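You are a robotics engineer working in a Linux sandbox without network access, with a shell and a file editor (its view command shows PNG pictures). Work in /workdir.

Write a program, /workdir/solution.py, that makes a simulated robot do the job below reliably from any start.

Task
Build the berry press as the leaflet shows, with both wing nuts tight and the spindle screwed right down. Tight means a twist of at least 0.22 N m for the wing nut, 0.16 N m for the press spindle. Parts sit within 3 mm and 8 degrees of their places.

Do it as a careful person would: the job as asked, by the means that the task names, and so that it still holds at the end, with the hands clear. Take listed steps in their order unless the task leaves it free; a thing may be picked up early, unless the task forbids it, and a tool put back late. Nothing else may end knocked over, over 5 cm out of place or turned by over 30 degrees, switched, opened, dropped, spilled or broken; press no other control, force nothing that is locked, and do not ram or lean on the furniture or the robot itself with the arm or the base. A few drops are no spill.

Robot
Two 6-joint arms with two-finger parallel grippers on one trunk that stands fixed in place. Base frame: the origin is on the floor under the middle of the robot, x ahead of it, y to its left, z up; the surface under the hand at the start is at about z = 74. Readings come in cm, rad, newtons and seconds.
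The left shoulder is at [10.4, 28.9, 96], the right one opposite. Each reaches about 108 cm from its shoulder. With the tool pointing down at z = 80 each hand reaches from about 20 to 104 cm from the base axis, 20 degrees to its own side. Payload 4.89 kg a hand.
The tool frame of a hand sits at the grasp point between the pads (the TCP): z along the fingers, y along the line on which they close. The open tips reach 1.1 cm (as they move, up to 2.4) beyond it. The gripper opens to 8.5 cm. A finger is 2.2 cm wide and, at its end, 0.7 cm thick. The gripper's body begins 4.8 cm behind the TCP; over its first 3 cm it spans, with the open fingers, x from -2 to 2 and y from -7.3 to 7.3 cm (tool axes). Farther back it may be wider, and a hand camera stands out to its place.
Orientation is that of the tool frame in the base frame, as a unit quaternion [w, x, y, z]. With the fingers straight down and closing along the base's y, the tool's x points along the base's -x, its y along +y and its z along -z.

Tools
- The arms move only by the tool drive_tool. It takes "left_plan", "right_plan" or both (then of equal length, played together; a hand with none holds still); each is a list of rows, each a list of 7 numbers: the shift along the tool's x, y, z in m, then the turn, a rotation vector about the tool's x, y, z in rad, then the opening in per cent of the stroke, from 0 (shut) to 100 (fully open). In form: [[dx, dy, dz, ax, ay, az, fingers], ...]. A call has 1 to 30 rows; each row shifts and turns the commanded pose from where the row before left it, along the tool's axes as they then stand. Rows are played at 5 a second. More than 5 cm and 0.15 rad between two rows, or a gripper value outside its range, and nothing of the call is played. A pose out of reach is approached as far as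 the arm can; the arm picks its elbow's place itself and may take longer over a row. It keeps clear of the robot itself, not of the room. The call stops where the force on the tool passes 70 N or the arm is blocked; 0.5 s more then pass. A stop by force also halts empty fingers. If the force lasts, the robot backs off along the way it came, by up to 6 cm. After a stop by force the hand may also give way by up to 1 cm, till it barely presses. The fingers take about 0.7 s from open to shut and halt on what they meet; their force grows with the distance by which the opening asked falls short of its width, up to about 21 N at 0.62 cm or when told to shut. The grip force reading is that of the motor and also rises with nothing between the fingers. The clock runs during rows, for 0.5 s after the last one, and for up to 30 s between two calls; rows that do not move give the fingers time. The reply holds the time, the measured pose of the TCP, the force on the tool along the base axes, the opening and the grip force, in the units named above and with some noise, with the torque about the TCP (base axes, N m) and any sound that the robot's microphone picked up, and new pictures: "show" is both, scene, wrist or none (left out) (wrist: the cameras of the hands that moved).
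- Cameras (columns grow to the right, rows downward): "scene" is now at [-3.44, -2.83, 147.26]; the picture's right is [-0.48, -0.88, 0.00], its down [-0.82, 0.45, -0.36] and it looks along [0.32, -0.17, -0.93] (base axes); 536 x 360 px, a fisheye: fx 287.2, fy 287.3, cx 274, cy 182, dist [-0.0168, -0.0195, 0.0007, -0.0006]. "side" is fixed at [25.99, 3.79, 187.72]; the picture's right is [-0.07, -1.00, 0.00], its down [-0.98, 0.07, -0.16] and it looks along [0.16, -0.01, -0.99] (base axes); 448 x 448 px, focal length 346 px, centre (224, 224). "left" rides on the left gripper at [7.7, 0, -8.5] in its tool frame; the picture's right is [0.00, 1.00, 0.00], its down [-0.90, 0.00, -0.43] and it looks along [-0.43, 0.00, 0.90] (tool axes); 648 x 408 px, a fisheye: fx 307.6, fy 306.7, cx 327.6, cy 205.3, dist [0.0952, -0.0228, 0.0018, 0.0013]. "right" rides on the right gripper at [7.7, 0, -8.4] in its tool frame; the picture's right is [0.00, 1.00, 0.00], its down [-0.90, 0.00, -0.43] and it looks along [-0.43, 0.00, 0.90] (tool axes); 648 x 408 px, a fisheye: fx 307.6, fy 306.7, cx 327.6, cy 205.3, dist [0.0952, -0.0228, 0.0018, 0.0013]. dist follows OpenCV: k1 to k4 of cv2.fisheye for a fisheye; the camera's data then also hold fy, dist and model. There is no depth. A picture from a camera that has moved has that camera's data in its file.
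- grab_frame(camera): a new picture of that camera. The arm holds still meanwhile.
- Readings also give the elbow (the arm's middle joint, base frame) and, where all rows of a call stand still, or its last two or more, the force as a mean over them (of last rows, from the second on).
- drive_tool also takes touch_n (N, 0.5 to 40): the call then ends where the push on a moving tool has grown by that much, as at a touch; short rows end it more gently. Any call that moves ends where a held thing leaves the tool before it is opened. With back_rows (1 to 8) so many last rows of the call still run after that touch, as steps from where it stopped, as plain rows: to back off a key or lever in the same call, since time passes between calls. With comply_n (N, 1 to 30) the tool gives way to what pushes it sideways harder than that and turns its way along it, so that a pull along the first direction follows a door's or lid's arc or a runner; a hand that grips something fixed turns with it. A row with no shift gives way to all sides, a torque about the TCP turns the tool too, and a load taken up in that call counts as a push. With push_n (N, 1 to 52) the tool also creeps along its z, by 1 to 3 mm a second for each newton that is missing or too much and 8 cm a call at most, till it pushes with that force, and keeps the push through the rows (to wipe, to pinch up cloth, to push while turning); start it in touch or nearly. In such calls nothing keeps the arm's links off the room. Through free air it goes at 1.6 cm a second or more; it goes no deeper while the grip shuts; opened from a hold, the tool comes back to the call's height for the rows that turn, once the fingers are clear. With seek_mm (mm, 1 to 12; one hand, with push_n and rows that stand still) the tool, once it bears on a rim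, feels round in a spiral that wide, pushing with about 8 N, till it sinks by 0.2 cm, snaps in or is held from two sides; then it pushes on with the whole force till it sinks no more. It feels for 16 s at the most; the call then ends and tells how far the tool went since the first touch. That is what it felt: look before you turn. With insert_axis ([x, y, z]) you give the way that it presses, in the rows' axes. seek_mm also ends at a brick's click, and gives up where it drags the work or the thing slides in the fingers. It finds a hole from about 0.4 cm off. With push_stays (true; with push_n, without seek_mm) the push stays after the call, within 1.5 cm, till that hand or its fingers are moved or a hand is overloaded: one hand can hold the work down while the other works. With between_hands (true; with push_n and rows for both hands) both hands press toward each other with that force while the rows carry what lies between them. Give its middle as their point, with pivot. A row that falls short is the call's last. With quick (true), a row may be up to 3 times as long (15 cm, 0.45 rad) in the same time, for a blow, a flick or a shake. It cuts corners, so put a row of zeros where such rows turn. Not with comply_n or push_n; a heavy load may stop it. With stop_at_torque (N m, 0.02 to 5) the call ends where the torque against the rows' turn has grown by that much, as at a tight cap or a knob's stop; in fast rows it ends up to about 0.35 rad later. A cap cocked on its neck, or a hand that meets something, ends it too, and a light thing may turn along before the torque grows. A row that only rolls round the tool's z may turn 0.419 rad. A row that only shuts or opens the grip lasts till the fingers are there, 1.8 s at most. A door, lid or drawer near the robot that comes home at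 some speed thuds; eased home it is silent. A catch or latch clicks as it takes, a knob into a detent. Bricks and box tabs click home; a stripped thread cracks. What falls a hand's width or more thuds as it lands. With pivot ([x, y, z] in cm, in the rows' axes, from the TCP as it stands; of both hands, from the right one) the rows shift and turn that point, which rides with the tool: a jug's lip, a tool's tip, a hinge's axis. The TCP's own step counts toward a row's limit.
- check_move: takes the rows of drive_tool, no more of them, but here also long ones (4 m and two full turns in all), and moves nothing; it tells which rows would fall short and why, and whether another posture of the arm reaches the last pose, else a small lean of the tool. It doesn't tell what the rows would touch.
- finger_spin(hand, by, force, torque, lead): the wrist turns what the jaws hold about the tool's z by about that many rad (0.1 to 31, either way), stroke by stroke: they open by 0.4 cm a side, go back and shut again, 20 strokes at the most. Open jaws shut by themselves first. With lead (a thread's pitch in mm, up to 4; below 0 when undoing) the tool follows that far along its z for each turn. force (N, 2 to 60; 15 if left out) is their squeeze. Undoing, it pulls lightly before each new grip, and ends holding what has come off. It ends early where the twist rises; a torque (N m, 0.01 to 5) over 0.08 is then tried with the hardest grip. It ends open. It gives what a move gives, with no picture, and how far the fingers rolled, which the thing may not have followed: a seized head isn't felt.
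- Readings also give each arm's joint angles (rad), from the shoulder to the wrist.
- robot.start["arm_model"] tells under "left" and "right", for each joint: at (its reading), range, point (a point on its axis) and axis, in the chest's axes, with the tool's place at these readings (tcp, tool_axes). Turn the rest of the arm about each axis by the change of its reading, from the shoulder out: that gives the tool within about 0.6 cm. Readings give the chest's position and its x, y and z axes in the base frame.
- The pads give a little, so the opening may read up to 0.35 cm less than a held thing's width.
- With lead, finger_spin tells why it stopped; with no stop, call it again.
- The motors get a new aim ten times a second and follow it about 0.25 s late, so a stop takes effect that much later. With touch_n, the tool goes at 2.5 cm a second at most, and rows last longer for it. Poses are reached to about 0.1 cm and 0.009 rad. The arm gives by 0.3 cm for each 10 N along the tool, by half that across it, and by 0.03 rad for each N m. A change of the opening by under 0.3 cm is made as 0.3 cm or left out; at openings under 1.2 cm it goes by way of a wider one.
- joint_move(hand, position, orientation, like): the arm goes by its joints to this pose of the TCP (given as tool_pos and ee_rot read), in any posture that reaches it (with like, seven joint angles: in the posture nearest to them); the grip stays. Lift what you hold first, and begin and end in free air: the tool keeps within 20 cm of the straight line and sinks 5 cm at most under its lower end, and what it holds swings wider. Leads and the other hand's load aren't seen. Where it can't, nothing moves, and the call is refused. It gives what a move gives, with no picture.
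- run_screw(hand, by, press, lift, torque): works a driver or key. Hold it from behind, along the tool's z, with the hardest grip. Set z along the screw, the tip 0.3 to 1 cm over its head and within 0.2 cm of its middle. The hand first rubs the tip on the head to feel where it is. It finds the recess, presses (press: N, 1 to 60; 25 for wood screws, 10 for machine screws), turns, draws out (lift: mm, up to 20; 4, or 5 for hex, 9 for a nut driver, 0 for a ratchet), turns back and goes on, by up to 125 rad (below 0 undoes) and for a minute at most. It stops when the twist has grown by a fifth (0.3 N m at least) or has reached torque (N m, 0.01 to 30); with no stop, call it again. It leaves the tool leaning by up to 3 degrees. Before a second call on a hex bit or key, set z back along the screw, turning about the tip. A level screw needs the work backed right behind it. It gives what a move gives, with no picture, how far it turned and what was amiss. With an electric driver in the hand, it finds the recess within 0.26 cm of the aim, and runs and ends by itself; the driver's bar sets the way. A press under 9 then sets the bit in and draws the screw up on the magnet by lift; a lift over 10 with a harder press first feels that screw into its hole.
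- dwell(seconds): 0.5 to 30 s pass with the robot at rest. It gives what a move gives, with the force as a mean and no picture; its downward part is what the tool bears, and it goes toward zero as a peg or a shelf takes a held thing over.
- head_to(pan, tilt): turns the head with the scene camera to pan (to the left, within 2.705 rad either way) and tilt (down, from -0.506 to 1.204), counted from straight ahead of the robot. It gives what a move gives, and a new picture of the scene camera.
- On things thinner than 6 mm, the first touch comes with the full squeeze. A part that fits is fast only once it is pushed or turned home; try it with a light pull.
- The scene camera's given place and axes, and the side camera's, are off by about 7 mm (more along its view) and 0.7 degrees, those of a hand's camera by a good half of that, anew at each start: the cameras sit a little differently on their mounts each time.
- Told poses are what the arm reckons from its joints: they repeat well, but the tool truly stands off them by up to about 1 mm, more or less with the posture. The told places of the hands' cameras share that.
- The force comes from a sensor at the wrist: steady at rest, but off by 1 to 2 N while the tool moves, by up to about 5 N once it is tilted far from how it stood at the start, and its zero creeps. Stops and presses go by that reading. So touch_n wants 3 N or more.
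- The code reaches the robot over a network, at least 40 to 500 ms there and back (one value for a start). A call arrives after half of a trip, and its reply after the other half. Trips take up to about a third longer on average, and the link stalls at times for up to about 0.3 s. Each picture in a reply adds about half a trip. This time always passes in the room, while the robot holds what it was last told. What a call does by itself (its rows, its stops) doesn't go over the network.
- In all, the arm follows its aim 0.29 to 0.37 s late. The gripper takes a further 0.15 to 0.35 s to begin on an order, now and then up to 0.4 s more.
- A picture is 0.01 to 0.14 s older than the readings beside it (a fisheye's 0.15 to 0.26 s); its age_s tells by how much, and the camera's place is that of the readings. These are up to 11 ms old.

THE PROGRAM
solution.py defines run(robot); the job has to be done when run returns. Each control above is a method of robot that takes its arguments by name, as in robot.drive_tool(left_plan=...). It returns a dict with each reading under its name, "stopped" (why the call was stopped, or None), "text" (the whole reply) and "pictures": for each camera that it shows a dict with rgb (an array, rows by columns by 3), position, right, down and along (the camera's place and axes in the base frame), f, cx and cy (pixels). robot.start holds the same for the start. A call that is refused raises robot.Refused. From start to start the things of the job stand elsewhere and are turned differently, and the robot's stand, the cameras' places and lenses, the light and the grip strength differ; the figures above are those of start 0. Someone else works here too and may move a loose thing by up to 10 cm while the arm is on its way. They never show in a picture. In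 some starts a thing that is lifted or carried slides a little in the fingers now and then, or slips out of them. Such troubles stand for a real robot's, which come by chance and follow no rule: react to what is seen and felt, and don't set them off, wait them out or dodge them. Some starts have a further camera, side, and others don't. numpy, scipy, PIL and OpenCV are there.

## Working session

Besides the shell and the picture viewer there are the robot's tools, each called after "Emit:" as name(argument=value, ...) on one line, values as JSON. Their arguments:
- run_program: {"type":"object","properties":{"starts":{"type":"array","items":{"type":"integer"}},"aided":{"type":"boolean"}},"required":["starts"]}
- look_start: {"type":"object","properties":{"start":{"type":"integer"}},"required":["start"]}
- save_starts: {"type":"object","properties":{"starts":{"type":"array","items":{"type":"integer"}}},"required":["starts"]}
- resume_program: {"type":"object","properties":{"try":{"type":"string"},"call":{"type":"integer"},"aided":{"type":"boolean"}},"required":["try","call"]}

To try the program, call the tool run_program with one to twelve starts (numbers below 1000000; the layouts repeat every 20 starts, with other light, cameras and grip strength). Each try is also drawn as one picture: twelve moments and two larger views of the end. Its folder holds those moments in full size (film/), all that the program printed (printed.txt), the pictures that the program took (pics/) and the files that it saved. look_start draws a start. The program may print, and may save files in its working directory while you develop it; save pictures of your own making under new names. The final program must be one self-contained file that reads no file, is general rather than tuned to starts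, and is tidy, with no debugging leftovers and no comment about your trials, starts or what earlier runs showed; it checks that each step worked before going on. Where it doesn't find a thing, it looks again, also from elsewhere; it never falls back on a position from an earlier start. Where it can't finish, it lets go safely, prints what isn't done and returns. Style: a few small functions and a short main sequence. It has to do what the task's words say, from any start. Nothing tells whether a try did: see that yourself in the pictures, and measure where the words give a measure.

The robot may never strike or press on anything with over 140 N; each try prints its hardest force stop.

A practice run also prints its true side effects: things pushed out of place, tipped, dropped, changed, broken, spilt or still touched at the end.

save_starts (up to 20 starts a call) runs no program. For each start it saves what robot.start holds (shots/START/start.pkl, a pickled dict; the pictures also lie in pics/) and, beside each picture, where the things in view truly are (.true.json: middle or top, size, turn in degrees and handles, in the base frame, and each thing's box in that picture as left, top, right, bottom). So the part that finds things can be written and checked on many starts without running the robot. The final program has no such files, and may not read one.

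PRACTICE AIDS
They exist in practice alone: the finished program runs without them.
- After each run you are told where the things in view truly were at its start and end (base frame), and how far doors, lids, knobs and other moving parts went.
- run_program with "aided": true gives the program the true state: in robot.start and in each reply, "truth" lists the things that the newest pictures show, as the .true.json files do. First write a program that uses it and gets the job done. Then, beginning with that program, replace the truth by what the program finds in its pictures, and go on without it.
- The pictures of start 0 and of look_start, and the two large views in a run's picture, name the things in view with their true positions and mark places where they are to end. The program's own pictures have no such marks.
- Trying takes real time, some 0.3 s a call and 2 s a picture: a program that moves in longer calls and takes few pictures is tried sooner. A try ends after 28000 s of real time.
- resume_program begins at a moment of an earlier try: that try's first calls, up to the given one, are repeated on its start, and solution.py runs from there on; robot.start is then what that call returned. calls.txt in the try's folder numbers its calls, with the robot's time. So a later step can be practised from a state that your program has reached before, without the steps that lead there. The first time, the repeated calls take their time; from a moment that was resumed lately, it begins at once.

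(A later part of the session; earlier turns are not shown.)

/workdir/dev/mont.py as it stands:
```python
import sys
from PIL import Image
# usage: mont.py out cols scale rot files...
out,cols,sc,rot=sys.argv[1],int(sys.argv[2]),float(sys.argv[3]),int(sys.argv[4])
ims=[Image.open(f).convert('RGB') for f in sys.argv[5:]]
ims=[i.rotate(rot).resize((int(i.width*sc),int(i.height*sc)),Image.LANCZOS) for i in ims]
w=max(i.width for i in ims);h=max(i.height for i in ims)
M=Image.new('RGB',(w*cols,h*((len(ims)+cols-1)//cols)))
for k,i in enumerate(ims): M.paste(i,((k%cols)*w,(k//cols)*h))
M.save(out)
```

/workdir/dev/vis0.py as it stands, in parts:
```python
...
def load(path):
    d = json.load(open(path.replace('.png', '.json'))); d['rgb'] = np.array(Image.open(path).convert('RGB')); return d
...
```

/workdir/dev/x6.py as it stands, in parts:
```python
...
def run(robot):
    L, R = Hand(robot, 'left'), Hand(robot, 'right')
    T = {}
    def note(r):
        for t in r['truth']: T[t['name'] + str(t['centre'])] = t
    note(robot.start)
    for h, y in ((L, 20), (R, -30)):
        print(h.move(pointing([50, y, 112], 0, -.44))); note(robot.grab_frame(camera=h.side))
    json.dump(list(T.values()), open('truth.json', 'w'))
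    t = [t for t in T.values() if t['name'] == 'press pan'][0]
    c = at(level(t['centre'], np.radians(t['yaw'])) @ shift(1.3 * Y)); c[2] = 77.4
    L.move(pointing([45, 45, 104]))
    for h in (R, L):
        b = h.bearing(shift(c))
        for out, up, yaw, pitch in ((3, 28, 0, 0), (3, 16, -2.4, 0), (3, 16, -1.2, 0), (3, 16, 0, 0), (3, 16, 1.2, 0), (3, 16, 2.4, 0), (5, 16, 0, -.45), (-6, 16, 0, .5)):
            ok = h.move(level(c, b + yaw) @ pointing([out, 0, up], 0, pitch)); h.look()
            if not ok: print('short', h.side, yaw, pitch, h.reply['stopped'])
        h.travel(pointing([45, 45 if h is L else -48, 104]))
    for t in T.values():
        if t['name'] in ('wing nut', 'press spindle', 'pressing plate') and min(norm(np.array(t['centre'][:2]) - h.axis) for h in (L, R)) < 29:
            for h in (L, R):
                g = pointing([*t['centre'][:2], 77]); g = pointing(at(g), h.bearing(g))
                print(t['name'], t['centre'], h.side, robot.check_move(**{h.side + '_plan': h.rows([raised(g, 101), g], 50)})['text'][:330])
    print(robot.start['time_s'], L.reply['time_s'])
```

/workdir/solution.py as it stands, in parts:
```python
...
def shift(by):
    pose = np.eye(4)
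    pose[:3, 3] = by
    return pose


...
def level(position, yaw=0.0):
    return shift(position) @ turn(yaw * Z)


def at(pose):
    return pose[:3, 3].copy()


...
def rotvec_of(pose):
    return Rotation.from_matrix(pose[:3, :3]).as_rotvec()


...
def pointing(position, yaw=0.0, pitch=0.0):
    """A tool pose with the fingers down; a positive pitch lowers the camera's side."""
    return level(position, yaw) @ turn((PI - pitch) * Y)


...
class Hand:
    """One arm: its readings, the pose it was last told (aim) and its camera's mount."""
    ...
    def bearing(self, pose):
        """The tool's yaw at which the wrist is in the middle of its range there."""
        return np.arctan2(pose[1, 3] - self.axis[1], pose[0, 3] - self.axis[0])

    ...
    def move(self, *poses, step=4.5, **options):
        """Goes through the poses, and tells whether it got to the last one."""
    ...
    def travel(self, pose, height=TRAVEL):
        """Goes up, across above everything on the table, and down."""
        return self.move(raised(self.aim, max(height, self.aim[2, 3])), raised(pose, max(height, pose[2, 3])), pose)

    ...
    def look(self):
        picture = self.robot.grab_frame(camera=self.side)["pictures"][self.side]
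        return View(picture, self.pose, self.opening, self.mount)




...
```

Emit:
run_program(starts=[20,21,22,23,24,25,26,27,28,29], aided=true)

```text
start 20: the program ran to its end; ended at 71 s after 43 calls; force stops 0; side effects: none; picture: runs/013_start20/film.png
truly, at the start (base frame, cm): press pan middle [45.4, -0.9, 81.6], turned -84.0 degrees; pressing plate middle [28.0, 23.0, 76.8], turned -179.0 degrees; oak stave middle [45.5, 38.2, 78.6], turned -75.0 degrees; oak stave middle [46.8, 33.4, 78.6], turned -75.0 degrees; oak stave middle [48.1, 28.6, 78.6], turned -75.0 degrees; oak stave middle [49.4, 23.7, 78.6], turned -75.0 degrees; oak stave middle [50.5, 39.6, 78.6], turned -75.0 degrees; oak stave middle [51.8, 34.8, 78.6], turned -75.0 degrees; oak stave middle [53.1, 29.9, 78.6], turned -75.0 degrees; oak stave middle [54.4, 25.1, 78.6], turned -75.0 degrees; steel hoop middle [54.2, -29.4, 74.9], turned -101.0 degrees; press beam middle [23.7, -1.0, 75.1], turned 112.0 degrees; wing nut middle [25.6, -22.4, 75.1], turned -66.0 degrees; wing nut middle [33.9, -30.0, 75.1], turned -133.0 degrees; press spindle middle [27.4, -44.9, 75.6], turned -175.0 degrees; stave rack middle [49.9, 31.7, 75.2], turned -75.0 degrees
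truly, at the end (base frame, cm): press pan middle [45.4, -0.9, 81.6], turned -84.0 degrees; pressing plate middle [28.0, 23.0, 76.8], turned -179.0 degrees; oak stave middle [45.5, 38.2, 78.6], turned -75.0 degrees; oak stave middle [46.8, 33.4, 78.6], turned -75.0 degrees; oak stave middle [48.1, 28.6, 78.6], turned -75.0 degrees; oak stave middle [49.4, 23.7, 78.6], turned -75.0 degrees; oak stave middle [50.5, 39.6, 78.6], turned -75.0 degrees; oak stave middle [51.8, 34.8, 78.6], turned -75.0 degrees; oak stave middle [53.1, 29.9, 78.6], turned -75.0 degrees; oak stave middle [54.4, 25.1, 78.6], turned -75.0 degrees; steel hoop middle [54.2, -29.4, 74.9], turned -101.0 degrees; press beam middle [23.7, -1.0, 75.1], turned 112.0 degrees; wing nut middle [25.6, -22.4, 75.1], turned -66.0 degrees; wing nut middle [33.9, -30.0, 75.1], turned -133.0 degrees; press spindle middle [27.4, -44.9, 75.6], turned -175.0 degrees; spindle block middle [42.0, -36.0, 76.8], turned -90.0 degrees
True
True
wing nut [25.6, -22.4, 75.1] left left hand would fall short: row 10 (row 10: the arm would meet the other arm; short by 21.8 cm and 0.0 rad; another posture of the arm reaches the last pose)
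wing nut [25.6, -22.4, 75.1] right every row is in reach
press spindle [27.4, -44.9, 75.6] left left hand would fall short: row 10, 11 (row 10: the arm would meet the other arm; short by 9.2 cm and 0.14 rad; no clear posture reaches the last pose from here; it does with the tool turned by [-0.227, 0.14, 0.0] rad about the base axes)
press spindle [27.4, -44.9, 75.6] right right hand would fall short: row 2 (row 2: the arm would meet the robot's body; short by 8.7 cm and 0.0 rad; another posture of the arm reaches the last pose)
0.0 69.9

start 21: the program ran to its end; ended at 81 s after 43 calls; force stops 0; side effects: none; picture: runs/013_start21/film.png
truly, at the start (base frame, cm): press pan middle [46.8, -7.5, 81.6], turned -84.0 degrees; pressing plate middle [35.7, 27.2, 76.8], turned -123.0 degrees; oak stave middle [48.6, 26.2, 78.6], turned -70.0 degrees; oak stave middle [50.3, 21.5, 78.6], turned -70.0 degrees; oak stave middle [52.0, 16.8, 78.6], turned -70.0 degrees; oak stave middle [53.7, 12.1, 78.6], turned -70.0 degrees; oak stave middle [53.5, 28.0, 78.6], turned -70.0 degrees; oak stave middle [55.2, 23.3, 78.6], turned -70.0 degrees; oak stave middle [56.9, 18.6, 78.6], turned -70.0 degrees; oak stave middle [58.6, 13.9, 78.6], turned -70.0 degrees; steel hoop middle [46.6, -31.8, 74.9], turned 117.0 degrees; press beam middle [25.7, 3.3, 75.1], turned 76.0 degrees; wing nut middle [33.1, -32.5, 75.1], turned -66.0 degrees; wing nut middle [28.4, -35.6, 75.1], turned -98.0 degrees; press spindle middle [46.4, -50.2, 75.6], turned 2.0 degrees; press leaflet middle [75.3, -3.7, 87.3], turned -90.0 degrees
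truly, at the end (base frame, cm): press pan middle [46.8, -7.5, 81.6], turned -84.0 degrees; pressing plate middle [35.7, 27.2, 76.8], turned -123.0 degrees; oak stave middle [48.6, 26.2, 78.6], turned -70.0 degrees; oak stave middle [50.3, 21.5, 78.6], turned -70.0 degrees; oak stave middle [52.0, 16.8, 78.6], turned -70.0 degrees; oak stave middle [53.7, 12.1, 78.6], turned -70.0 degrees; oak stave middle [53.5, 28.0, 78.6], turned -70.0 degrees; oak stave middle [55.2, 23.3, 78.6], turned -70.0 degrees; oak stave middle [56.9, 18.6, 78.6], turned -70.0 degrees; oak stave middle [58.6, 13.9, 78.6], turned -70.0 degrees; steel hoop middle [46.6, -31.8, 74.9], turned 117.0 degrees; press beam middle [25.7, 3.3, 75.1], turned 76.0 degrees; wing nut middle [33.1, -32.5, 75.1], turned -66.0 degrees; wing nut middle [28.4, -35.6, 75.1], turned -98.0 degrees; press spindle middle [46.4, -50.2, 75.6], turned 2.0 degrees; spindle block middle [45.1, -45.8, 76.8], turned -59.0 degrees
True
True
wing nut [33.1, -32.5, 75.1] left every row is in reach
wing nut [33.1, -32.5, 75.1] right every row is in reach
wing nut [28.4, -35.6, 75.1] left every row is in reach
wing nut [28.4, -35.6, 75.1] right right hand would fall short: row 3 (row 3: the arm would meet the robot's body; short by 7.4 cm and 0.0 rad; another posture of the arm reaches the last pose)
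0.0 79.0

start 22: the program ran to its end; ended at 62 s after 43 calls; force stops 0; side effects: none; picture: runs/013_start22/film.png
truly, at the start (base frame, cm): press pan middle [45.7, -1.3, 81.6], turned -94.0 degrees; pressing plate middle [29.1, 24.4, 76.8], turned -70.0 degrees; oak stave middle [42.3, 33.8, 78.6], turned -98.0 degrees; oak stave middle [41.6, 28.9, 78.6], turned -98.0 degrees; oak stave middle [40.9, 23.9, 78.6], turned -98.0 degrees; oak stave middle [40.2, 19.0, 78.6], turned -98.0 degrees; oak stave middle [47.5, 33.1, 78.6], turned -98.0 degrees; oak stave middle [46.7, 28.1, 78.6], turned -98.0 degrees; oak stave middle [46.0, 23.2, 78.6], turned -98.0 degrees; oak stave middle [45.3, 18.2, 78.6], turned -98.0 degrees; steel hoop middle [45.8, -27.9, 74.9], turned -97.0 degrees; press beam middle [25.5, -1.5, 75.1], turned -106.0 degrees; wing nut middle [28.0, -23.5, 75.1], turned -62.0 degrees; wing nut middle [23.5, -34.4, 75.1], turned -59.0 degrees; press spindle middle [54.6, -46.5, 75.6], turned -134.0 degrees; press leaflet middle [75.0, -17.3, 87.3], turned -93.0 degrees
truly, at the end (base frame, cm): press pan middle [45.7, -1.3, 81.6], turned -94.0 degrees; pressing plate middle [29.1, 24.4, 76.8], turned -70.0 degrees; oak stave middle [42.3, 33.8, 78.6], turned -98.0 degrees; oak stave middle [41.6, 28.9, 78.6], turned -98.0 degrees; oak stave middle [40.9, 23.9, 78.6], turned -98.0 degrees; oak stave middle [40.2, 19.0, 78.6], turned -98.0 degrees; oak stave middle [47.5, 33.1, 78.6], turned -98.0 degrees; oak stave middle [46.7, 28.1, 78.6], turned -98.0 degrees; oak stave middle [46.0, 23.2, 78.6], turned -98.0 degrees; oak stave middle [45.3, 18.2, 78.6], turned -98.0 degrees; steel hoop middle [45.8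, -27.9, 74.9], turned -97.0 degrees; press beam middle [25.5, -1.5, 75.1], turned -106.0 degrees; wing nut middle [28.0, -23.5, 75.1], turned -62.0 degrees; wing nut middle [23.5, -34.4, 75.1], turned -59.0 degrees; press spindle middle [54.6, -46.5, 75.6], turned -134.0 degrees; spindle block middle [42.0, -41.0, 76.8], turned -90.0 degrees
True
True
wing nut [28.0, -23.5, 75.1] left every row is in reach
wing nut [28.0, -23.5, 75.1] right every row is in reach
wing nut [23.5, -34.4, 75.1] left left hand would fall short: row 9, 10, 11 (row 9: the arm would meet the other arm; short by 0.4 cm and 0.0 rad; no clear posture reaches the last pose from here; it does with the tool turned by [-0.052, 0.262, 0.0] rad about the base axes)
wing nut [23.5, -34.4, 75.1] right right hand would fall short: row 4 (row 4: the arm would meet the robot's body; short by 17.4 cm and 0.0 rad; another posture of the arm reaches the last pose)
0.0 62.1

start 23: the program ran to its end; ended at 67 s after 39 calls; force stops 0; side effects: none; picture: runs/013_start23/film.png
truly, at the start (base frame, cm): press pan middle [47.7, -8.8, 81.6], turned -175.0 degrees; pressing plate middle [35.8, 24.7, 76.8], turned -129.0 degrees; oak stave middle [50.1, 30.1, 78.6], turned -76.0 degrees; oak stave middle [51.3, 25.3, 78.6], turned -76.0 degrees; oak stave middle [52.5, 20.4, 78.6], turned -76.0 degrees; oak stave middle [53.7, 15.6, 78.6], turned -76.0 degrees; oak stave middle [55.1, 31.4, 78.6], turned -76.0 degrees; oak stave middle [56.4, 26.5, 78.6], turned -76.0 degrees; oak stave middle [57.6, 21.7, 78.6], turned -76.0 degrees; oak stave middle [58.8, 16.8, 78.6], turned -76.0 degrees; steel hoop middle [54.3, -33.8, 74.9], turned -177.0 degrees; press beam middle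 [31.1, -12.0, 75.1], turned -87.0 degrees; wing nut middle [41.4, -29.8, 75.1], turned 161.0 degrees; wing nut middle [41.9, -35.2, 75.1], turned 134.0 degrees; press spindle middle [62.5, -48.6, 75.6], turned -134.0 degrees; stave rack middle [54.4, 23.5, 75.2], turned -76.0 degrees
truly, at the end (base frame, cm): press pan middle [47.7, -8.8, 81.6], turned -175.0 degrees; pressing plate middle [35.8, 24.7, 76.8], turned -129.0 degrees; oak stave middle [50.1, 30.1, 78.6], turned -76.0 degrees; oak stave middle [51.3, 25.3, 78.6], turned -76.0 degrees; oak stave middle [52.5, 20.4, 78.6], turned -76.0 degrees; oak stave middle [53.7, 15.6, 78.6], turned -76.0 degrees; oak stave middle [55.1, 31.4, 78.6], turned -76.0 degrees; oak stave middle [56.4, 26.5, 78.6], turned -76.0 degrees; oak stave middle [57.6, 21.7, 78.6], turned -76.0 degrees; oak stave middle [58.8, 16.8, 78.6], turned -76.0 degrees; steel hoop middle [54.3, -33.8, 74.9], turned -177.0 degrees; press beam middle [31.1, -12.0, 75.1], turned -87.0 degrees; wing nut middle [41.4, -29.8, 75.1], turned 161.0 degrees; wing nut middle [41.9, -35.2, 75.1], turned 134.0 degrees; press spindle middle [62.5, -48.6, 75.6], turned -134.0 degrees; spindle block middle [47.0, -46.0, 76.8], turned -90.0 degrees
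True
True
0.0 66.5

start 24: the program ran to its end; ended at 68 s after 39 calls; force stops 0; side effects: none; picture: runs/013_start24/film.png
truly, at the start (base frame, cm): press pan middle [57.4, -4.5, 81.6], turned -178.0 degrees; pressing plate middle [43.0, 23.1, 76.8], turned 48.0 degrees; oak stave middle [62.3, 29.9, 78.6], turned -93.0 degrees; oak stave middle [62.0, 24.9, 78.6], turned -93.0 degrees; oak stave middle [61.7, 19.9, 78.6], turned -93.0 degrees; oak stave middle [61.4, 14.9, 78.6], turned -93.0 degrees; oak stave middle [67.5, 29.6, 78.6], turned -93.0 degrees; oak stave middle [67.2, 24.6, 78.6], turned -93.0 degrees; oak stave middle [66.9, 19.6, 78.6], turned -93.0 degrees; oak stave middle [66.6, 14.6, 78.6], turned -93.0 degrees; steel hoop middle [60.9, -28.9, 74.9], turned 155.0 degrees; press beam middle [34.2, 1.8, 75.1], turned 80.0 degrees; wing nut middle [37.5, -23.1, 75.1], turned 96.0 degrees; wing nut middle [39.6, -35.9, 75.1], turned 12.0 degrees; press spindle middle [67.0, -56.2, 75.6], turned -71.0 degrees; press leaflet middle [83.4, -13.5, 87.3], turned -89.0 degrees
truly, at the end (base frame, cm): press pan middle [57.4, -4.5, 81.6], turned -178.0 degrees; pressing plate middle [43.0, 23.1, 76.8], turned 48.0 degrees; oak stave middle [62.3, 29.9, 78.6], turned -93.0 degrees; oak stave middle [62.0, 24.9, 78.6], turned -93.0 degrees; oak stave middle [61.7, 19.9, 78.6], turned -93.0 degrees; oak stave middle [61.4, 14.9, 78.6], turned -93.0 degrees; oak stave middle [67.5, 29.6, 78.6], turned -93.0 degrees; oak stave middle [67.2, 24.6, 78.6], turned -93.0 degrees; oak stave middle [66.9, 19.6, 78.6], turned -93.0 degrees; oak stave middle [66.6, 14.6, 78.6], turned -93.0 degrees; steel hoop middle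 [60.9, -28.9, 74.9], turned 155.0 degrees; press beam middle [34.2, 1.8, 75.1], turned 80.0 degrees; wing nut middle [37.5, -23.1, 75.1], turned 96.0 degrees; wing nut middle [39.6, -35.9, 75.1], turned 12.0 degrees; press spindle middle [67.0, -56.2, 75.6], turned -71.0 degrees; spindle block middle [52.0, -46.0, 76.8], turned -90.0 degrees
True
True
0.0 67.7

start 25: the program ran to its end; ended at 74 s after 39 calls; force stops 0; side effects: none; picture: runs/013_start25/film.png
truly, at the start (base frame, cm): press pan middle [51.9, -8.4, 81.6], turned -103.0 degrees; pressing plate middle [32.7, 19.8, 76.8], turned 97.0 degrees; oak stave middle [53.7, 29.1, 78.6], turned -116.0 degrees; oak stave middle [51.5, 24.6, 78.6], turned -116.0 degrees; oak stave middle [49.3, 20.1, 78.6], turned -116.0 degrees; oak stave middle [47.1, 15.6, 78.6], turned -116.0 degrees; oak stave middle [58.4, 26.8, 78.6], turned -116.0 degrees; oak stave middle [56.2, 22.3, 78.6], turned -116.0 degrees; oak stave middle [54.0, 17.8, 78.6], turned -116.0 degrees; oak stave middle [51.7, 13.3, 78.6], turned -116.0 degrees; steel hoop middle [55.4, -32.5, 74.9], turned -26.0 degrees; press beam middle [28.6, -1.7, 75.1], turned -83.0 degrees; wing nut middle [36.2, -25.7, 75.1], turned -170.0 degrees; wing nut middle [34.7, -35.0, 75.1], turned 155.0 degrees; press spindle middle [55.7, -49.3, 75.6], turned 60.0 degrees; stave rack middle [52.7, 21.2, 75.2], turned -116.0 degrees
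truly, at the end (base frame, cm): press pan middle [51.9, -8.4, 81.6], turned -103.0 degrees; pressing plate middle [32.7, 19.8, 76.8], turned 97.0 degrees; oak stave middle [53.7, 29.1, 78.6], turned -116.0 degrees; oak stave middle [51.5, 24.6, 78.6], turned -116.0 degrees; oak stave middle [49.3, 20.1, 78.6], turned -116.0 degrees; oak stave middle [47.1, 15.6, 78.6], turned -116.0 degrees; oak stave middle [58.4, 26.8, 78.6], turned -116.0 degrees; oak stave middle [56.2, 22.3, 78.6], turned -116.0 degrees; oak stave middle [54.0, 17.8, 78.6], turned -116.0 degrees; oak stave middle [51.7, 13.3, 78.6], turned -116.0 degrees; steel hoop middle [55.4, -32.5, 74.9], turned -26.0 degrees; press beam middle [28.6, -1.7, 75.1], turned -83.0 degrees; wing nut middle [36.2, -25.7, 75.1], turned -170.0 degrees; wing nut middle [34.7, -35.0, 75.1], turned 155.0 degrees; press spindle middle [55.7, -49.3, 75.6], turned 60.0 degrees; spindle block middle [47.0, -46.0, 76.8], turned -90.0 degrees
True
True
0.0 74.2

start 26: the program ran to its end; ended at 77 s after 39 calls; force stops 0; side effects: none; picture: runs/013_start26/film.png
truly, at the start (base frame, cm): press pan middle [59.1, -7.2, 81.6], turned -4.0 degrees; pressing plate middle [52.1, 13.8, 76.8], turned 116.0 degrees; oak stave middle [68.3, 28.3, 78.6], turned -103.0 degrees; oak stave middle [67.2, 23.5, 78.6], turned -103.0 degrees; oak stave middle [66.1, 18.6, 78.6], turned -103.0 degrees; oak stave middle [65.1, 13.7, 78.6], turned -103.0 degrees; oak stave middle [73.4, 27.2, 78.6], turned -103.0 degrees; oak stave middle [72.3, 22.3, 78.6], turned -103.0 degrees; oak stave middle [71.2, 17.4, 78.6], turned -103.0 degrees; oak stave middle [70.1, 12.6, 78.6], turned -103.0 degrees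; steel hoop middle [58.2, -29.8, 74.9], turned -65.0 degrees; press beam middle [39.5, -5.7, 75.1], turned -92.0 degrees; wing nut middle [44.1, -26.3, 75.1], turned 99.0 degrees; wing nut middle [38.6, -28.4, 75.1], turned 158.0 degrees; press spindle middle [42.6, -42.8, 75.6], turned 60.0 degrees; stave rack middle [69.2, 20.5, 75.2], turned -103.0 degrees
truly, at the end (base frame, cm): press pan middle [59.1, -7.2, 81.6], turned -4.0 degrees; pressing plate middle [52.1, 13.8, 76.8], turned 116.0 degrees; oak stave middle [68.3, 28.3, 78.6], turned -103.0 degrees; oak stave middle [67.2, 23.5, 78.6], turned -103.0 degrees; oak stave middle [66.1, 18.6, 78.6], turned -103.0 degrees; oak stave middle [65.1, 13.7, 78.6], turned -103.0 degrees; oak stave middle [73.4, 27.2, 78.6], turned -103.0 degrees; oak stave middle [72.3, 22.3, 78.6], turned -103.0 degrees; oak stave middle [71.2, 17.4, 78.6], turned -103.0 degrees; oak stave middle [70.1, 12.6, 78.6], turned -103.0 degrees; steel hoop middle [58.2, -29.8, 74.9], turned -65.0 degrees; press beam middle [39.5, -5.7, 75.1], turned -92.0 degrees; wing nut middle [44.1, -26.3, 75.1], turned 99.0 degrees; wing nut middle [38.6, -28.4, 75.1], turned 158.0 degrees; press spindle middle [42.6, -42.8, 75.6], turned 60.0 degrees; spindle block middle [57.0, -46.0, 76.8], turned -90.0 degrees
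True
True
0.0 76.3

start 27: the program ran to its end; ended at 67 s after 41 calls; force stops 0; side effects: none; picture: runs/013_start27/film.png
truly, at the start (base frame, cm): press pan middle [53.1, -7.9, 81.6], turned -104.0 degrees; pressing plate middle [34.9, 18.0, 76.8], turned 167.0 degrees; oak stave middle [52.6, 30.3, 78.6], turned -87.0 degrees; oak stave middle [52.9, 25.3, 78.6], turned -87.0 degrees; oak stave middle [53.2, 20.3, 78.6], turned -87.0 degrees; oak stave middle [53.5, 15.3, 78.6], turned -87.0 degrees; oak stave middle [57.8, 30.6, 78.6], turned -87.0 degrees; oak stave middle [58.1, 25.6, 78.6], turned -87.0 degrees; oak stave middle [58.4, 20.6, 78.6], turned -87.0 degrees; oak stave middle [58.7, 15.6, 78.6], turned -87.0 degrees; steel hoop middle [49.8, -33.0, 74.9], turned 25.0 degrees; press beam middle [31.8, -12.2, 75.1], turned -110.0 degrees; wing nut middle [33.5, -27.6, 75.1], turned -13.0 degrees; wing nut middle [32.1, -40.8, 75.1], turned 78.0 degrees; press spindle middle [34.5, -49.0, 75.6], turned -176.0 degrees; press leaflet middle [77.6, -14.1, 87.3], turned -91.0 degrees
truly, at the end (base frame, cm): press pan middle [53.1, -7.9, 81.6], turned -104.0 degrees; pressing plate middle [34.9, 18.0, 76.8], turned 167.0 degrees; oak stave middle [52.6, 30.3, 78.6], turned -87.0 degrees; oak stave middle [52.9, 25.3, 78.6], turned -87.0 degrees; oak stave middle [53.2, 20.3, 78.6], turned -87.0 degrees; oak stave middle [53.5, 15.3, 78.6], turned -87.0 degrees; oak stave middle [57.8, 30.6, 78.6], turned -87.0 degrees; oak stave middle [58.1, 25.6, 78.6], turned -87.0 degrees; oak stave middle [58.4, 20.6, 78.6], turned -87.0 degrees; oak stave middle [58.7, 15.6, 78.6], turned -87.0 degrees; steel hoop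 middle [49.8, -33.0, 74.9], turned 25.0 degrees; press beam middle [31.8, -12.2, 75.1], turned -110.0 degrees; wing nut middle [33.5, -27.6, 75.1], turned -13.0 degrees; wing nut middle [32.1, -40.8, 75.1], turned 78.0 degrees; press spindle middle [34.5, -49.0, 75.6], turned -176.0 degrees; spindle block middle [47.0, -46.0, 76.8], turned -90.0 degrees
True
True
wing nut [32.1, -40.8, 75.1] left left hand would fall short: row 9, 10 (row 9: the arm would meet the other arm; short by 7.1 cm and 0.105 rad; another posture of the arm reaches the last pose)
wing nut [32.1, -40.8, 75.1] right right hand would fall short: row 2 (row 2: the arm would meet the robot's body; short by 3.5 cm and 0.0 rad; no clear posture reaches the last pose from here; it does with the tool turned by [-0.192, 0.175, 0.0] rad about the base axes)
0.0 66.8

start 28: the program ran to its end; ended at 65 s after 41 calls; force stops 0; side effects: none; picture: runs/013_start28/film.png
truly, at the start (base frame, cm): press pan middle [42.5, -7.2, 81.6], turned -95.0 degrees; pressing plate middle [38.7, 14.9, 76.8], turned 89.0 degrees; oak stave middle [53.4, 30.6, 78.6], turned -112.0 degrees; oak stave middle [51.6, 26.0, 78.6], turned -112.0 degrees; oak stave middle [49.7, 21.3, 78.6], turned -112.0 degrees; oak stave middle [47.8, 16.7, 78.6], turned -112.0 degrees; oak stave middle [58.3, 28.6, 78.6], turned -112.0 degrees; oak stave middle [56.4, 24.0, 78.6], turned -112.0 degrees; oak stave middle [54.5, 19.4, 78.6], turned -112.0 degrees; oak stave middle [52.6, 14.7, 78.6], turned -112.0 degrees; steel hoop middle [49.5, -32.6, 74.9], turned 84.0 degrees; press beam middle [26.8, -7.9, 75.1], turned -99.0 degrees; wing nut middle [34.7, -33.2, 75.1], turned -169.0 degrees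; wing nut middle [24.3, -32.5, 75.1], turned 13.0 degrees; press spindle middle [35.7, -52.0, 75.6], turned -171.0 degrees; stave rack middle [53.0, 22.7, 75.2], turned -112.0 degrees
truly, at the end (base frame, cm): press pan middle [42.5, -7.2, 81.6], turned -95.0 degrees; pressing plate middle [38.7, 14.9, 76.8], turned 89.0 degrees; oak stave middle [53.4, 30.6, 78.6], turned -112.0 degrees; oak stave middle [51.6, 26.0, 78.6], turned -112.0 degrees; oak stave middle [49.7, 21.3, 78.6], turned -112.0 degrees; oak stave middle [47.8, 16.7, 78.6], turned -112.0 degrees; oak stave middle [58.3, 28.6, 78.6], turned -112.0 degrees; oak stave middle [56.4, 24.0, 78.6], turned -112.0 degrees; oak stave middle [54.5, 19.4, 78.6], turned -112.0 degrees; oak stave middle [52.6, 14.7, 78.6], turned -112.0 degrees; steel hoop middle [49.5, -32.6, 74.9], turned 84.0 degrees; press beam middle [26.8, -7.9, 75.1], turned -99.0 degrees; wing nut middle [34.7, -33.2, 75.1], turned -169.0 degrees; wing nut middle [24.3, -32.5, 75.1], turned 13.0 degrees; press spindle middle [35.7, -52.0, 75.6], turned -171.0 degrees; spindle block middle [42.0, -46.0, 76.8], turned -90.0 degrees
True
True
wing nut [24.3, -32.5, 75.1] left left hand would fall short: row 10, 11 (row 10: the arm would meet the other arm; short by 5.9 cm and 0.105 rad; no clear posture reaches the last pose from here; it does with the tool turned by [-0.07, 0.262, 0.0] rad about the base axes)
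wing nut [24.3, -32.5, 75.1] right right hand would fall short: row 5 (row 5: the arm would meet the robot's body; short by 9.3 cm and 0.0 rad; another posture of the arm reaches the last pose)
0.0 65.1

start 29: the program ran to its end; ended at 72 s after 41 calls; force stops 0; side effects: none; picture: runs/013_start29/film.png
truly, at the start (base frame, cm): press pan middle [50.3, -9.7, 81.6], turned 72.0 degrees; pressing plate middle [35.1, 21.4, 76.8], turned -143.0 degrees; oak stave middle [51.0, 22.3, 78.6], turned -58.0 degrees; oak stave middle [53.6, 18.0, 78.6], turned -58.0 degrees; oak stave middle [56.2, 13.8, 78.6], turned -58.0 degrees; oak stave middle [58.9, 9.5, 78.6], turned -58.0 degrees; oak stave middle [55.4, 25.0, 78.6], turned -58.0 degrees; oak stave middle [58.1, 20.8, 78.6], turned -58.0 degrees; oak stave middle [60.7, 16.5, 78.6], turned -58.0 degrees; oak stave middle [63.3, 12.2, 78.6], turned -58.0 degrees; steel hoop middle [47.7, -33.6, 74.9], turned 84.0 degrees; press beam middle [31.7, 1.5, 75.1], turned 96.0 degrees; wing nut middle [36.8, -28.4, 75.1], turned -59.0 degrees; wing nut middle [28.3, -27.3, 75.1], turned -52.0 degrees; press spindle middle [56.3, -54.1, 75.6], turned -108.0 degrees; stave rack middle [57.1, 17.3, 75.2], turned -58.0 degrees
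truly, at the end (base frame, cm): press pan middle [50.3, -9.7, 81.6], turned 72.0 degrees; pressing plate middle [35.1, 21.4, 76.8], turned -143.0 degrees; oak stave middle [51.0, 22.3, 78.6], turned -58.0 degrees; oak stave middle [53.6, 18.0, 78.6], turned -58.0 degrees; oak stave middle [56.2, 13.8, 78.6], turned -58.0 degrees; oak stave middle [58.9, 9.5, 78.6], turned -58.0 degrees; oak stave middle [55.4, 25.0, 78.6], turned -58.0 degrees; oak stave middle [58.1, 20.8, 78.6], turned -58.0 degrees; oak stave middle [60.7, 16.5, 78.6], turned -58.0 degrees; oak stave middle [63.3, 12.2, 78.6], turned -58.0 degrees; steel hoop middle [47.7, -33.6, 74.9], turned 84.0 degrees; press beam middle [31.7, 1.5, 75.1], turned 96.0 degrees; wing nut middle [36.8, -28.4, 75.1], turned -59.0 degrees; wing nut middle [28.3, -27.3, 75.1], turned -52.0 degrees; press spindle middle [56.3, -54.1, 75.6], turned -108.0 degrees; spindle block middle [55.5, -47.8, 76.8], turned -67.0 degrees
True
True
wing nut [28.3, -27.3, 75.1] left left hand would fall short: row 10 (row 10: the arm would meet the other arm; short by 15.2 cm and 0.0 rad; another posture of the arm reaches the last pose)
wing nut [28.3, -27.3, 75.1] right right hand would fall short: row 6 (row 6: the arm would meet the robot's body; short by 2.1 cm and 0.0 rad; no clear posture reaches the last pose from here; it does with the tool turned by [-0.262, 0.052, 0.0] rad about the base axes)
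0.0 71.1
```

```bash
cd /workdir && python3 - <<'EOF'
import pickle
s=pickle.load(open('shots/0/start.pkl','rb'))
for k,v in s['arm_model'].items(): print(k,v)
EOF
cat > dev/x7.py <<'EOF'


def run(robot):
    L, R = Hand(robot, 'left'), Hand(robot, 'right')
    def chk(h, *poses):
        rows = []; last = h.aim
        for p in poses:
            c = inv(last) @ p; last = p; rows.append([*map(float, at(c) / 100), *map(float, rotvec_of(c)), 60])
        t = robot.check_move(**{h.side + '_plan': rows})['text']
        return '.' if 'every' in t else 'B' if "robot's body" in t else 'O' if 'other arm' in t else 'S' if 'itself' in t else (print(t), '?')[1]
    R.move(pointing([42, -40, 101])); L.move(pointing([42, 40, 104]))
    for z, pitch in ((77, 0), (85, 0), (92, 0), (101, 0), (77, -.25), (77, -.5), (85, -.5), (101, -.5)):
        print('right', z, pitch)
        for y in (-15, -25, -35, -45, -55):
            print(y, ''.join(chk(R, pointing([42, y, z], R.bearing(shift([x, y, 0])), pitch), pointing([x, y, z], R.bearing(shift([x, y, 0])), pitch)) for x in range(14, 37, 2)))
    for park in ([36, -42, 112], [33, -60, 112]):
        print('left', park, R.move(pointing(park)), R.reply['right_joint angles'])
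        L.move(pointing([45, -5, 101], -.9))
        for z in (77, 101):
            for y in (-15, -25, -35, -45, -55):
                print(z, y, ''.join(chk(L, pointing([x, y, z], -1.3)) for x in range(18, 37, 2)))
        L.move(pointing([42, 40, 104]))
EOF
cat src/*.py dev/x7.py > solution.py
```

```text
left {'at': [-0.3255, -0.05411, 0.0, 1.73433, 1.68005, 1.57045, -0.32498], 'range': [[-2.96706, 2.96706], [-1.65806, 1.95477], [0.0, 0.0], [0.03491, 2.86234], [-1.15192, 4.76475], [-2.96706, 2.96706], [-3.05433, 3.05433]], 'point': [[6.0, 42.0, 0.0], [10.41, 28.92, 0.0], [10.41, 28.92, 0.0], [4.05, 40.6, 42.44], [40.97, 53.06, 38.16], [45.03, 41.03, 38.16], [54.5, 44.23, 28.16]], 'axis': [[0.0, 0.0, -1.0], [-0.3198, 0.9475, 0.0], [0.0, 0.0, 0.0], [-0.3198, 0.9475, 0.0], [0.3198, -0.9475, 0.0], [0.9475, 0.3198, -0.0001], [0.0, 0.0003, 1.0]], 'slides': [False, False, False, False, False, False, False], 'tcp': [54.5, 44.22, 13.95], 'tool_axes': [[-1.0, -0.0006, 0.0], [-0.0006, 1.0, -0.0003], [0.0, -0.0003, -1.0]]}
right {'at': [0.36041, 0.25761, 0.0, 1.65824, 1.91637, 1.57115, 0.36006], 'range': [[-2.96706, 2.96706], [-1.65806, 1.95477], [0.0, 0.0], [0.03491, 2.86234], [-1.15192, 4.76475], [-2.96706, 2.96706], [-3.05433, 3.05433]], 'point': [[6.0, -42.0, 0.0], [1.13, -29.09, 0.0], [1.13, -29.09, 0.0], [15.89, -37.53, 41.1], [50.41, -24.52, 27.84], [45.93, -12.63, 27.84], [55.29, -9.11, 17.84]], 'axis': [[0.0, 0.0, 1.0], [-0.3527, 0.9358, 0.0], [0.0, 0.0, 0.0], [-0.3527, 0.9358, 0.0], [0.3527, -0.9358, 0.0], [-0.9358, -0.3527, -0.0006], [0.0006, -0.0001, -1.0]], 'slides': [False, False, False, False, False, False, False], 'tcp': [55.3, -9.11, 3.64], 'tool_axes': [[-1.0, -0.0003, -0.0006], [-0.0003, 1.0, -0.0001], [0.0006, -0.0001, -1.0]]}
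```

Emit:
run_program(starts=[22], aided=true)

```text
start 22: the program ran to its end; ended at 53 s after 688 calls; force stops 0; side effects: none; picture: runs/014_start22/film.png
truly, at the start (base frame, cm): press pan middle [45.7, -1.3, 81.6], turned -94.0 degrees; pressing plate middle [29.1, 24.4, 76.8], turned -70.0 degrees; oak stave middle [42.3, 33.8, 78.6], turned -98.0 degrees; oak stave middle [41.6, 28.9, 78.6], turned -98.0 degrees; oak stave middle [40.9, 23.9, 78.6], turned -98.0 degrees; oak stave middle [40.2, 19.0, 78.6], turned -98.0 degrees; oak stave middle [47.5, 33.1, 78.6], turned -98.0 degrees; oak stave middle [46.7, 28.1, 78.6], turned -98.0 degrees; oak stave middle [46.0, 23.2, 78.6], turned -98.0 degrees; oak stave middle [45.3, 18.2, 78.6], turned -98.0 degrees; steel hoop middle [45.8, -27.9, 74.9], turned -97.0 degrees; press beam middle [25.5, -1.5, 75.1], turned -106.0 degrees; wing nut middle [28.0, -23.5, 75.1], turned -62.0 degrees; wing nut middle [23.5, -34.4, 75.1], turned -59.0 degrees; press spindle middle [54.6, -46.5, 75.6], turned -134.0 degrees; press leaflet middle [75.0, -17.3, 87.3], turned -93.0 degrees
truly, at the end (base frame, cm): press pan middle [45.7, -1.3, 81.6], turned -94.0 degrees; pressing plate middle [29.1, 24.4, 76.8], turned -70.0 degrees; oak stave middle [42.3, 33.8, 78.6], turned -98.0 degrees; oak stave middle [41.6, 28.9, 78.6], turned -98.0 degrees; oak stave middle [40.9, 23.9, 78.6], turned -98.0 degrees; oak stave middle [40.2, 19.0, 78.6], turned -98.0 degrees; oak stave middle [47.5, 33.1, 78.6], turned -98.0 degrees; oak stave middle [46.7, 28.1, 78.6], turned -98.0 degrees; oak stave middle [46.0, 23.2, 78.6], turned -98.0 degrees; oak stave middle [45.3, 18.2, 78.6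], turned -98.0 degrees; steel hoop middle [45.8, -27.9, 74.9], turned -97.0 degrees; press beam middle [25.5, -1.5, 75.1], turned -106.0 degrees; wing nut middle [28.0, -23.5, 75.1], turned -62.0 degrees; wing nut middle [23.5, -34.4, 75.1], turned -59.0 degrees; press spindle middle [54.6, -46.5, 75.6], turned -134.0 degrees; stave rack middle [43.8, 26.0, 75.2], turned -98.0 degrees
 2.9 cm and 0.035 rad; no clear posture reaches the last pose from here; it does with the tool turned by [-0.454, 0.262, 0.0] rad about the base axes)
left hand would fall short: row 1 (row 1: joint 3 at its end (1 is at the shoulder); short by 3.5 cm and 0.035 rad; no clear posture reaches the last pose from here; it does with the tool turned by [-0.506, -0.14, 0.0] rad about the base axes)
left hand would fall short: row 1 (row 1: joint 3 at its end (1 is at the shoulder); short by 4.2 cm and 0.035 rad; no clear posture reaches the last pose from here; it does with the tool turned by [-0.506, -0.14, 0.0] rad about the base axes)
left hand would fall short: row 1 (row 1: joint 3 at its end (1 is at the shoulder); short by 4.7 cm and 0.052 rad; no clear posture reaches the last pose from here; it does with the tool turned by [-0.506, -0.14, 0.0] rad about the base axes)
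left hand would fall short: row 1 (row 1: joint 3 at its end (1 is at the shoulder); short by 5.5 cm and 0.07 rad; no clear posture reaches the last pose from here; it does with the tool turned by [-0.506, -0.14, 0.0] rad about the base axes)
101 -45 OOOO??????
left hand would fall short: row 1 (row 1: joint 3 at its end (1 is at the shoulder); short by 13.5 cm and 0.105 rad; no clear posture reaches the last pose from here)
left hand would fall short: row 1 (row 1: joint 3 at its end (1 is at the shoulder); short by 13.7 cm and 0.105 rad; no clear posture reaches the last pose from here)
left hand would fall short: row 1 (row 1: joint 3 at its end (1 is at the shoulder); short by 14.1 cm and 0.105 rad; no clear posture reaches the last pose from here)
left hand would fall short: row 1 (row 1: joint 3 at its end (1 is at the shoulder); short by 14.5 cm and 0.105 rad; no clear posture reaches the last pose from here)
left hand would fall short: row 1 (row 1: joint 3 at its end (1 is at the shoulder); short by 14.9 cm and 0.105 rad; no clear posture reaches the last pose from here)
left hand would fall short: row 1 (row 1: joint 3 at its end (1 is at the shoulder); short by 15.3 cm and 0.122 rad; no clear posture reaches the last pose from here)
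left hand would fall short: row 1 (row 1: joint 3 at its end (1 is at the shoulder); short by 15.8 cm and 0.122 rad; no clear posture reaches the last pose from here)
left hand would fall short: row 1 (row 1: joint 3 at its end (1 is at the shoulder); short by 16.3 cm and 0.122 rad; no clear posture reaches the last pose from here)
101 -55 OO????????
```

```bash
cd /workdir; grep -v would runs/014_start22/printed.txt | head -48 | paste - - - - - -; sed -i 's/^    for t in T.values():/    for t in []:/' dev/x6.py; cat src/*.py dev/x6.py > solution.py; python3 dev/mont.py dev/a.png 3 0.85 180 $(for s in 21 23 26 28; do ls runs/013_start$s/pics/*.png | grep -v /000_ | head -3; done)
```

```text
right 77 0	-15 BBBB........	-25 BBBBBBB.....	-35 BBBBBBBBBB..	-45 BBBBBBBBBB..	-55 BBBBBBBB....
right 85 0	-15 ............	-25 BBBB........	-35 BBBBBBB.....	-45 BBBBBBBB....	-55 BBBBBB......
right 92 0	-15 ............	-25 B...........	-35 BBBBB.......	-45 BBBBBB......	-55 BBBB........
right 101 0	-15 ............	-25 ............	-35 BBBBB.......	-45 BBBBBBB.....	-55 BBB.........
right 77 -0.25	-15 BBBB........	-25 BBBB........	-35 BBBBBB......	-45 BBBBBBB.....	-55 BBBBB.......
right 77 -0.5	-15 BBBB........	-25 BBBB........	-35 BBB.........	-45 BBBB........	-55 ............
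right 85 -0.5	-15 ............	-25 ............	-35 BB..........	-45 BBB.........	-55 ............
right 101 -0.5	-15 ............	-25 ............	-35 B...........	-45 BB..........	-55 ............
```

View /workdir/dev/a.png

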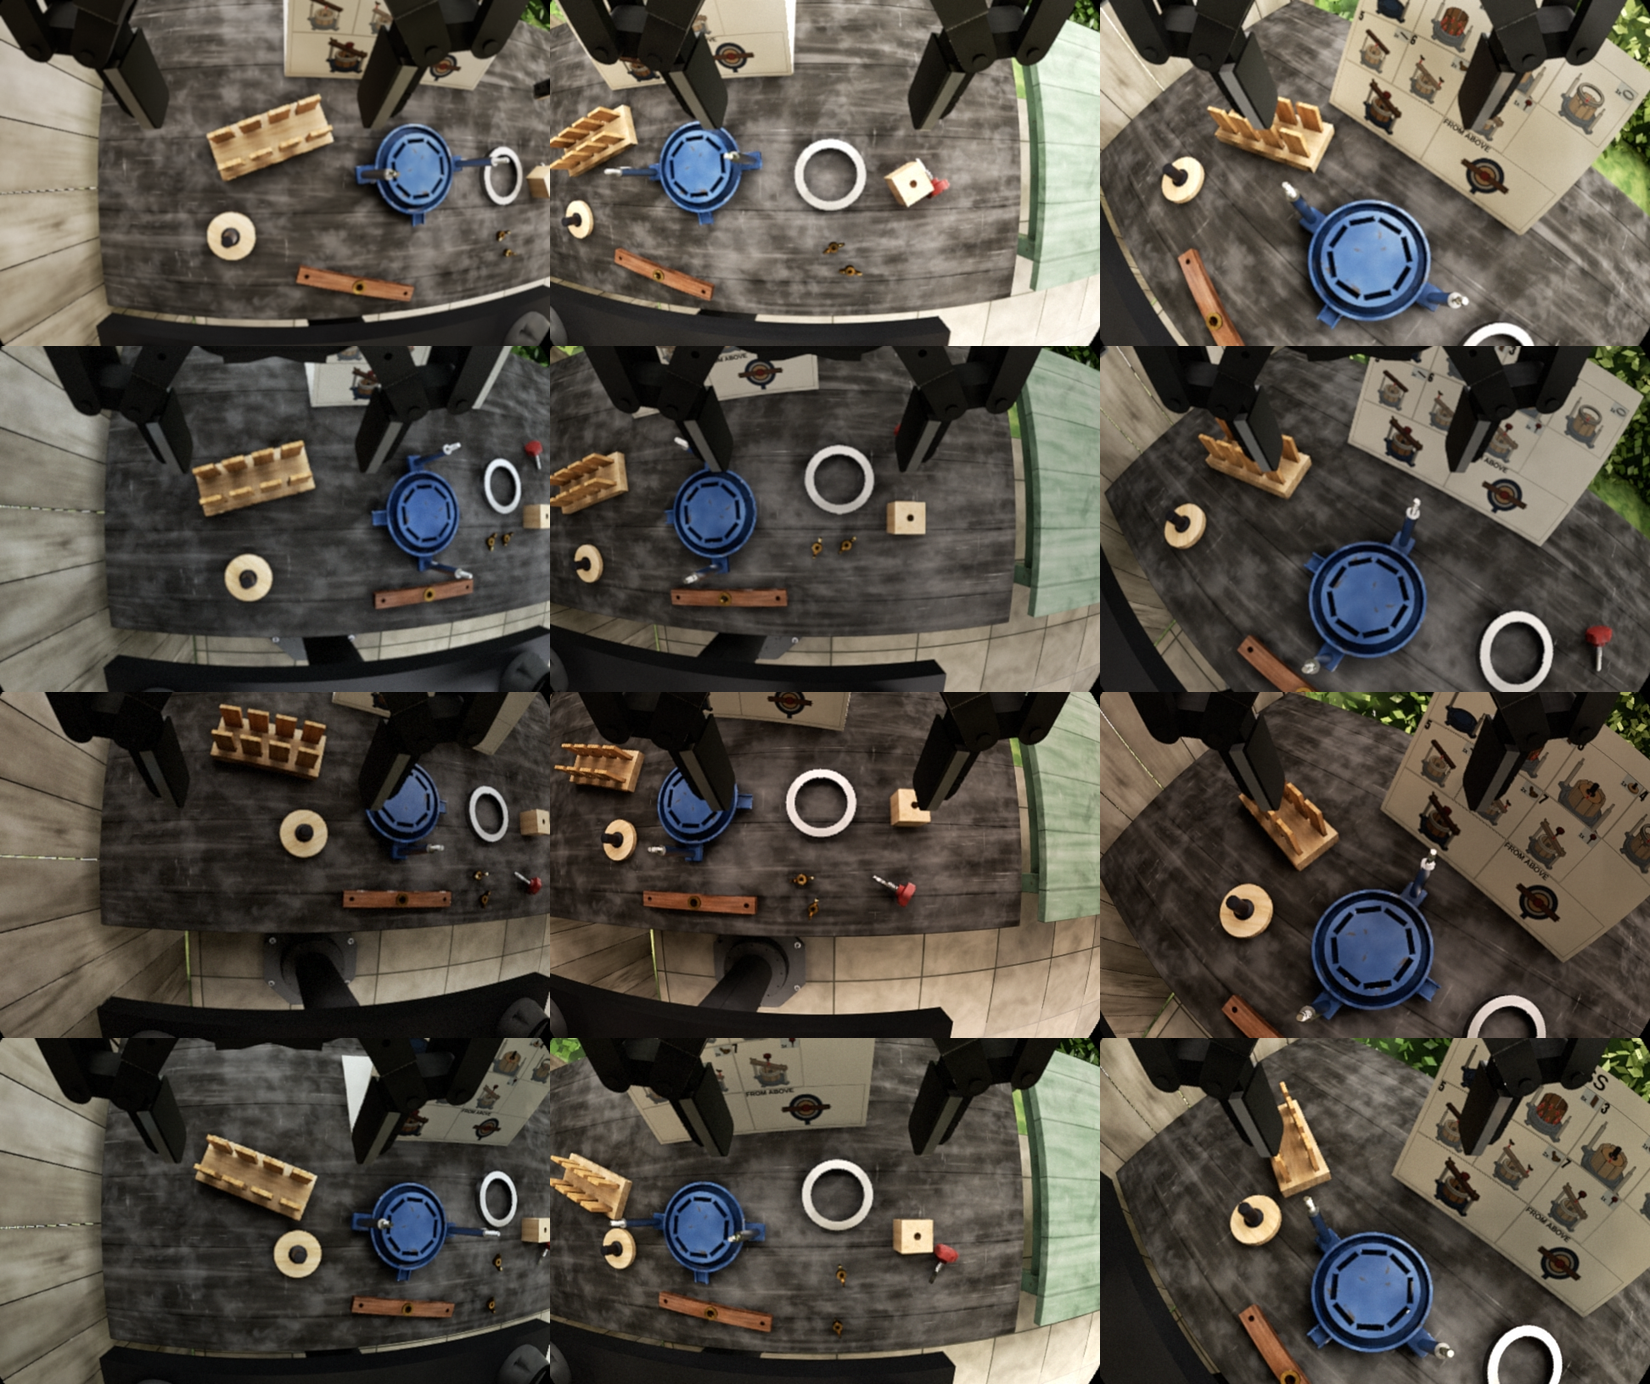

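```bash
cd /workdir && cat > dev/x6.py <<'EOF'


import json
def run(robot):
    L, R = Hand(robot, 'left'), Hand(robot, 'right')
    T = {}
    def note(r):
        for t in r['truth']: T[t['name'] + str(t['centre'])] = t
    note(robot.start)
    for h, x, y in ((L, 66, 12), (L, 46, 24), (R, 44, -24), (R, 64, -44)):
        assert h.move(pointing([x, y, 108], 0, -.44)); note(robot.grab_frame(camera=h.side))
    json.dump(list(T.values()), open('truth.json', 'w'))
    t = [t for t in T.values() if t['name'] == 'press pan'][0]
    c = at(level(t['centre'], np.radians(t['yaw'])) @ shift(1.3 * Y)); c[2] = 77.4
    L.move(pointing([45, 45, 104]))
    for h in (R, L):
        b = h.bearing(shift(c))
        for out, up, yaw, pitch in ((3, 28, 0, 0), (3, 16, -2.4, 0), (3, 16, -1.2, 0), (3, 16, 0, 0), (3, 16, 1.2, 0), (3, 16, 2.4, 0), (5, 16, 0, -.45), (-6, 16, 0, .5)):
            ok = h.move(level(c, b + yaw) @ pointing([out, 0, up], 0, pitch)); h.look()
            if not ok: print('short', h.side, yaw, pitch, h.reply['stopped'])
        h.travel(pointing([45, 45 if h is L else -48, 104]))
    t = [t for t in T.values() if t['name'] == 'press spindle'][0]
    R.travel(pointing(np.array(t['centre']) + [4, 0, 10], 0, -.44)); R.look()
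EOF
cat src/*.py dev/x6.py > solution.py
```

```text
(no output)
```

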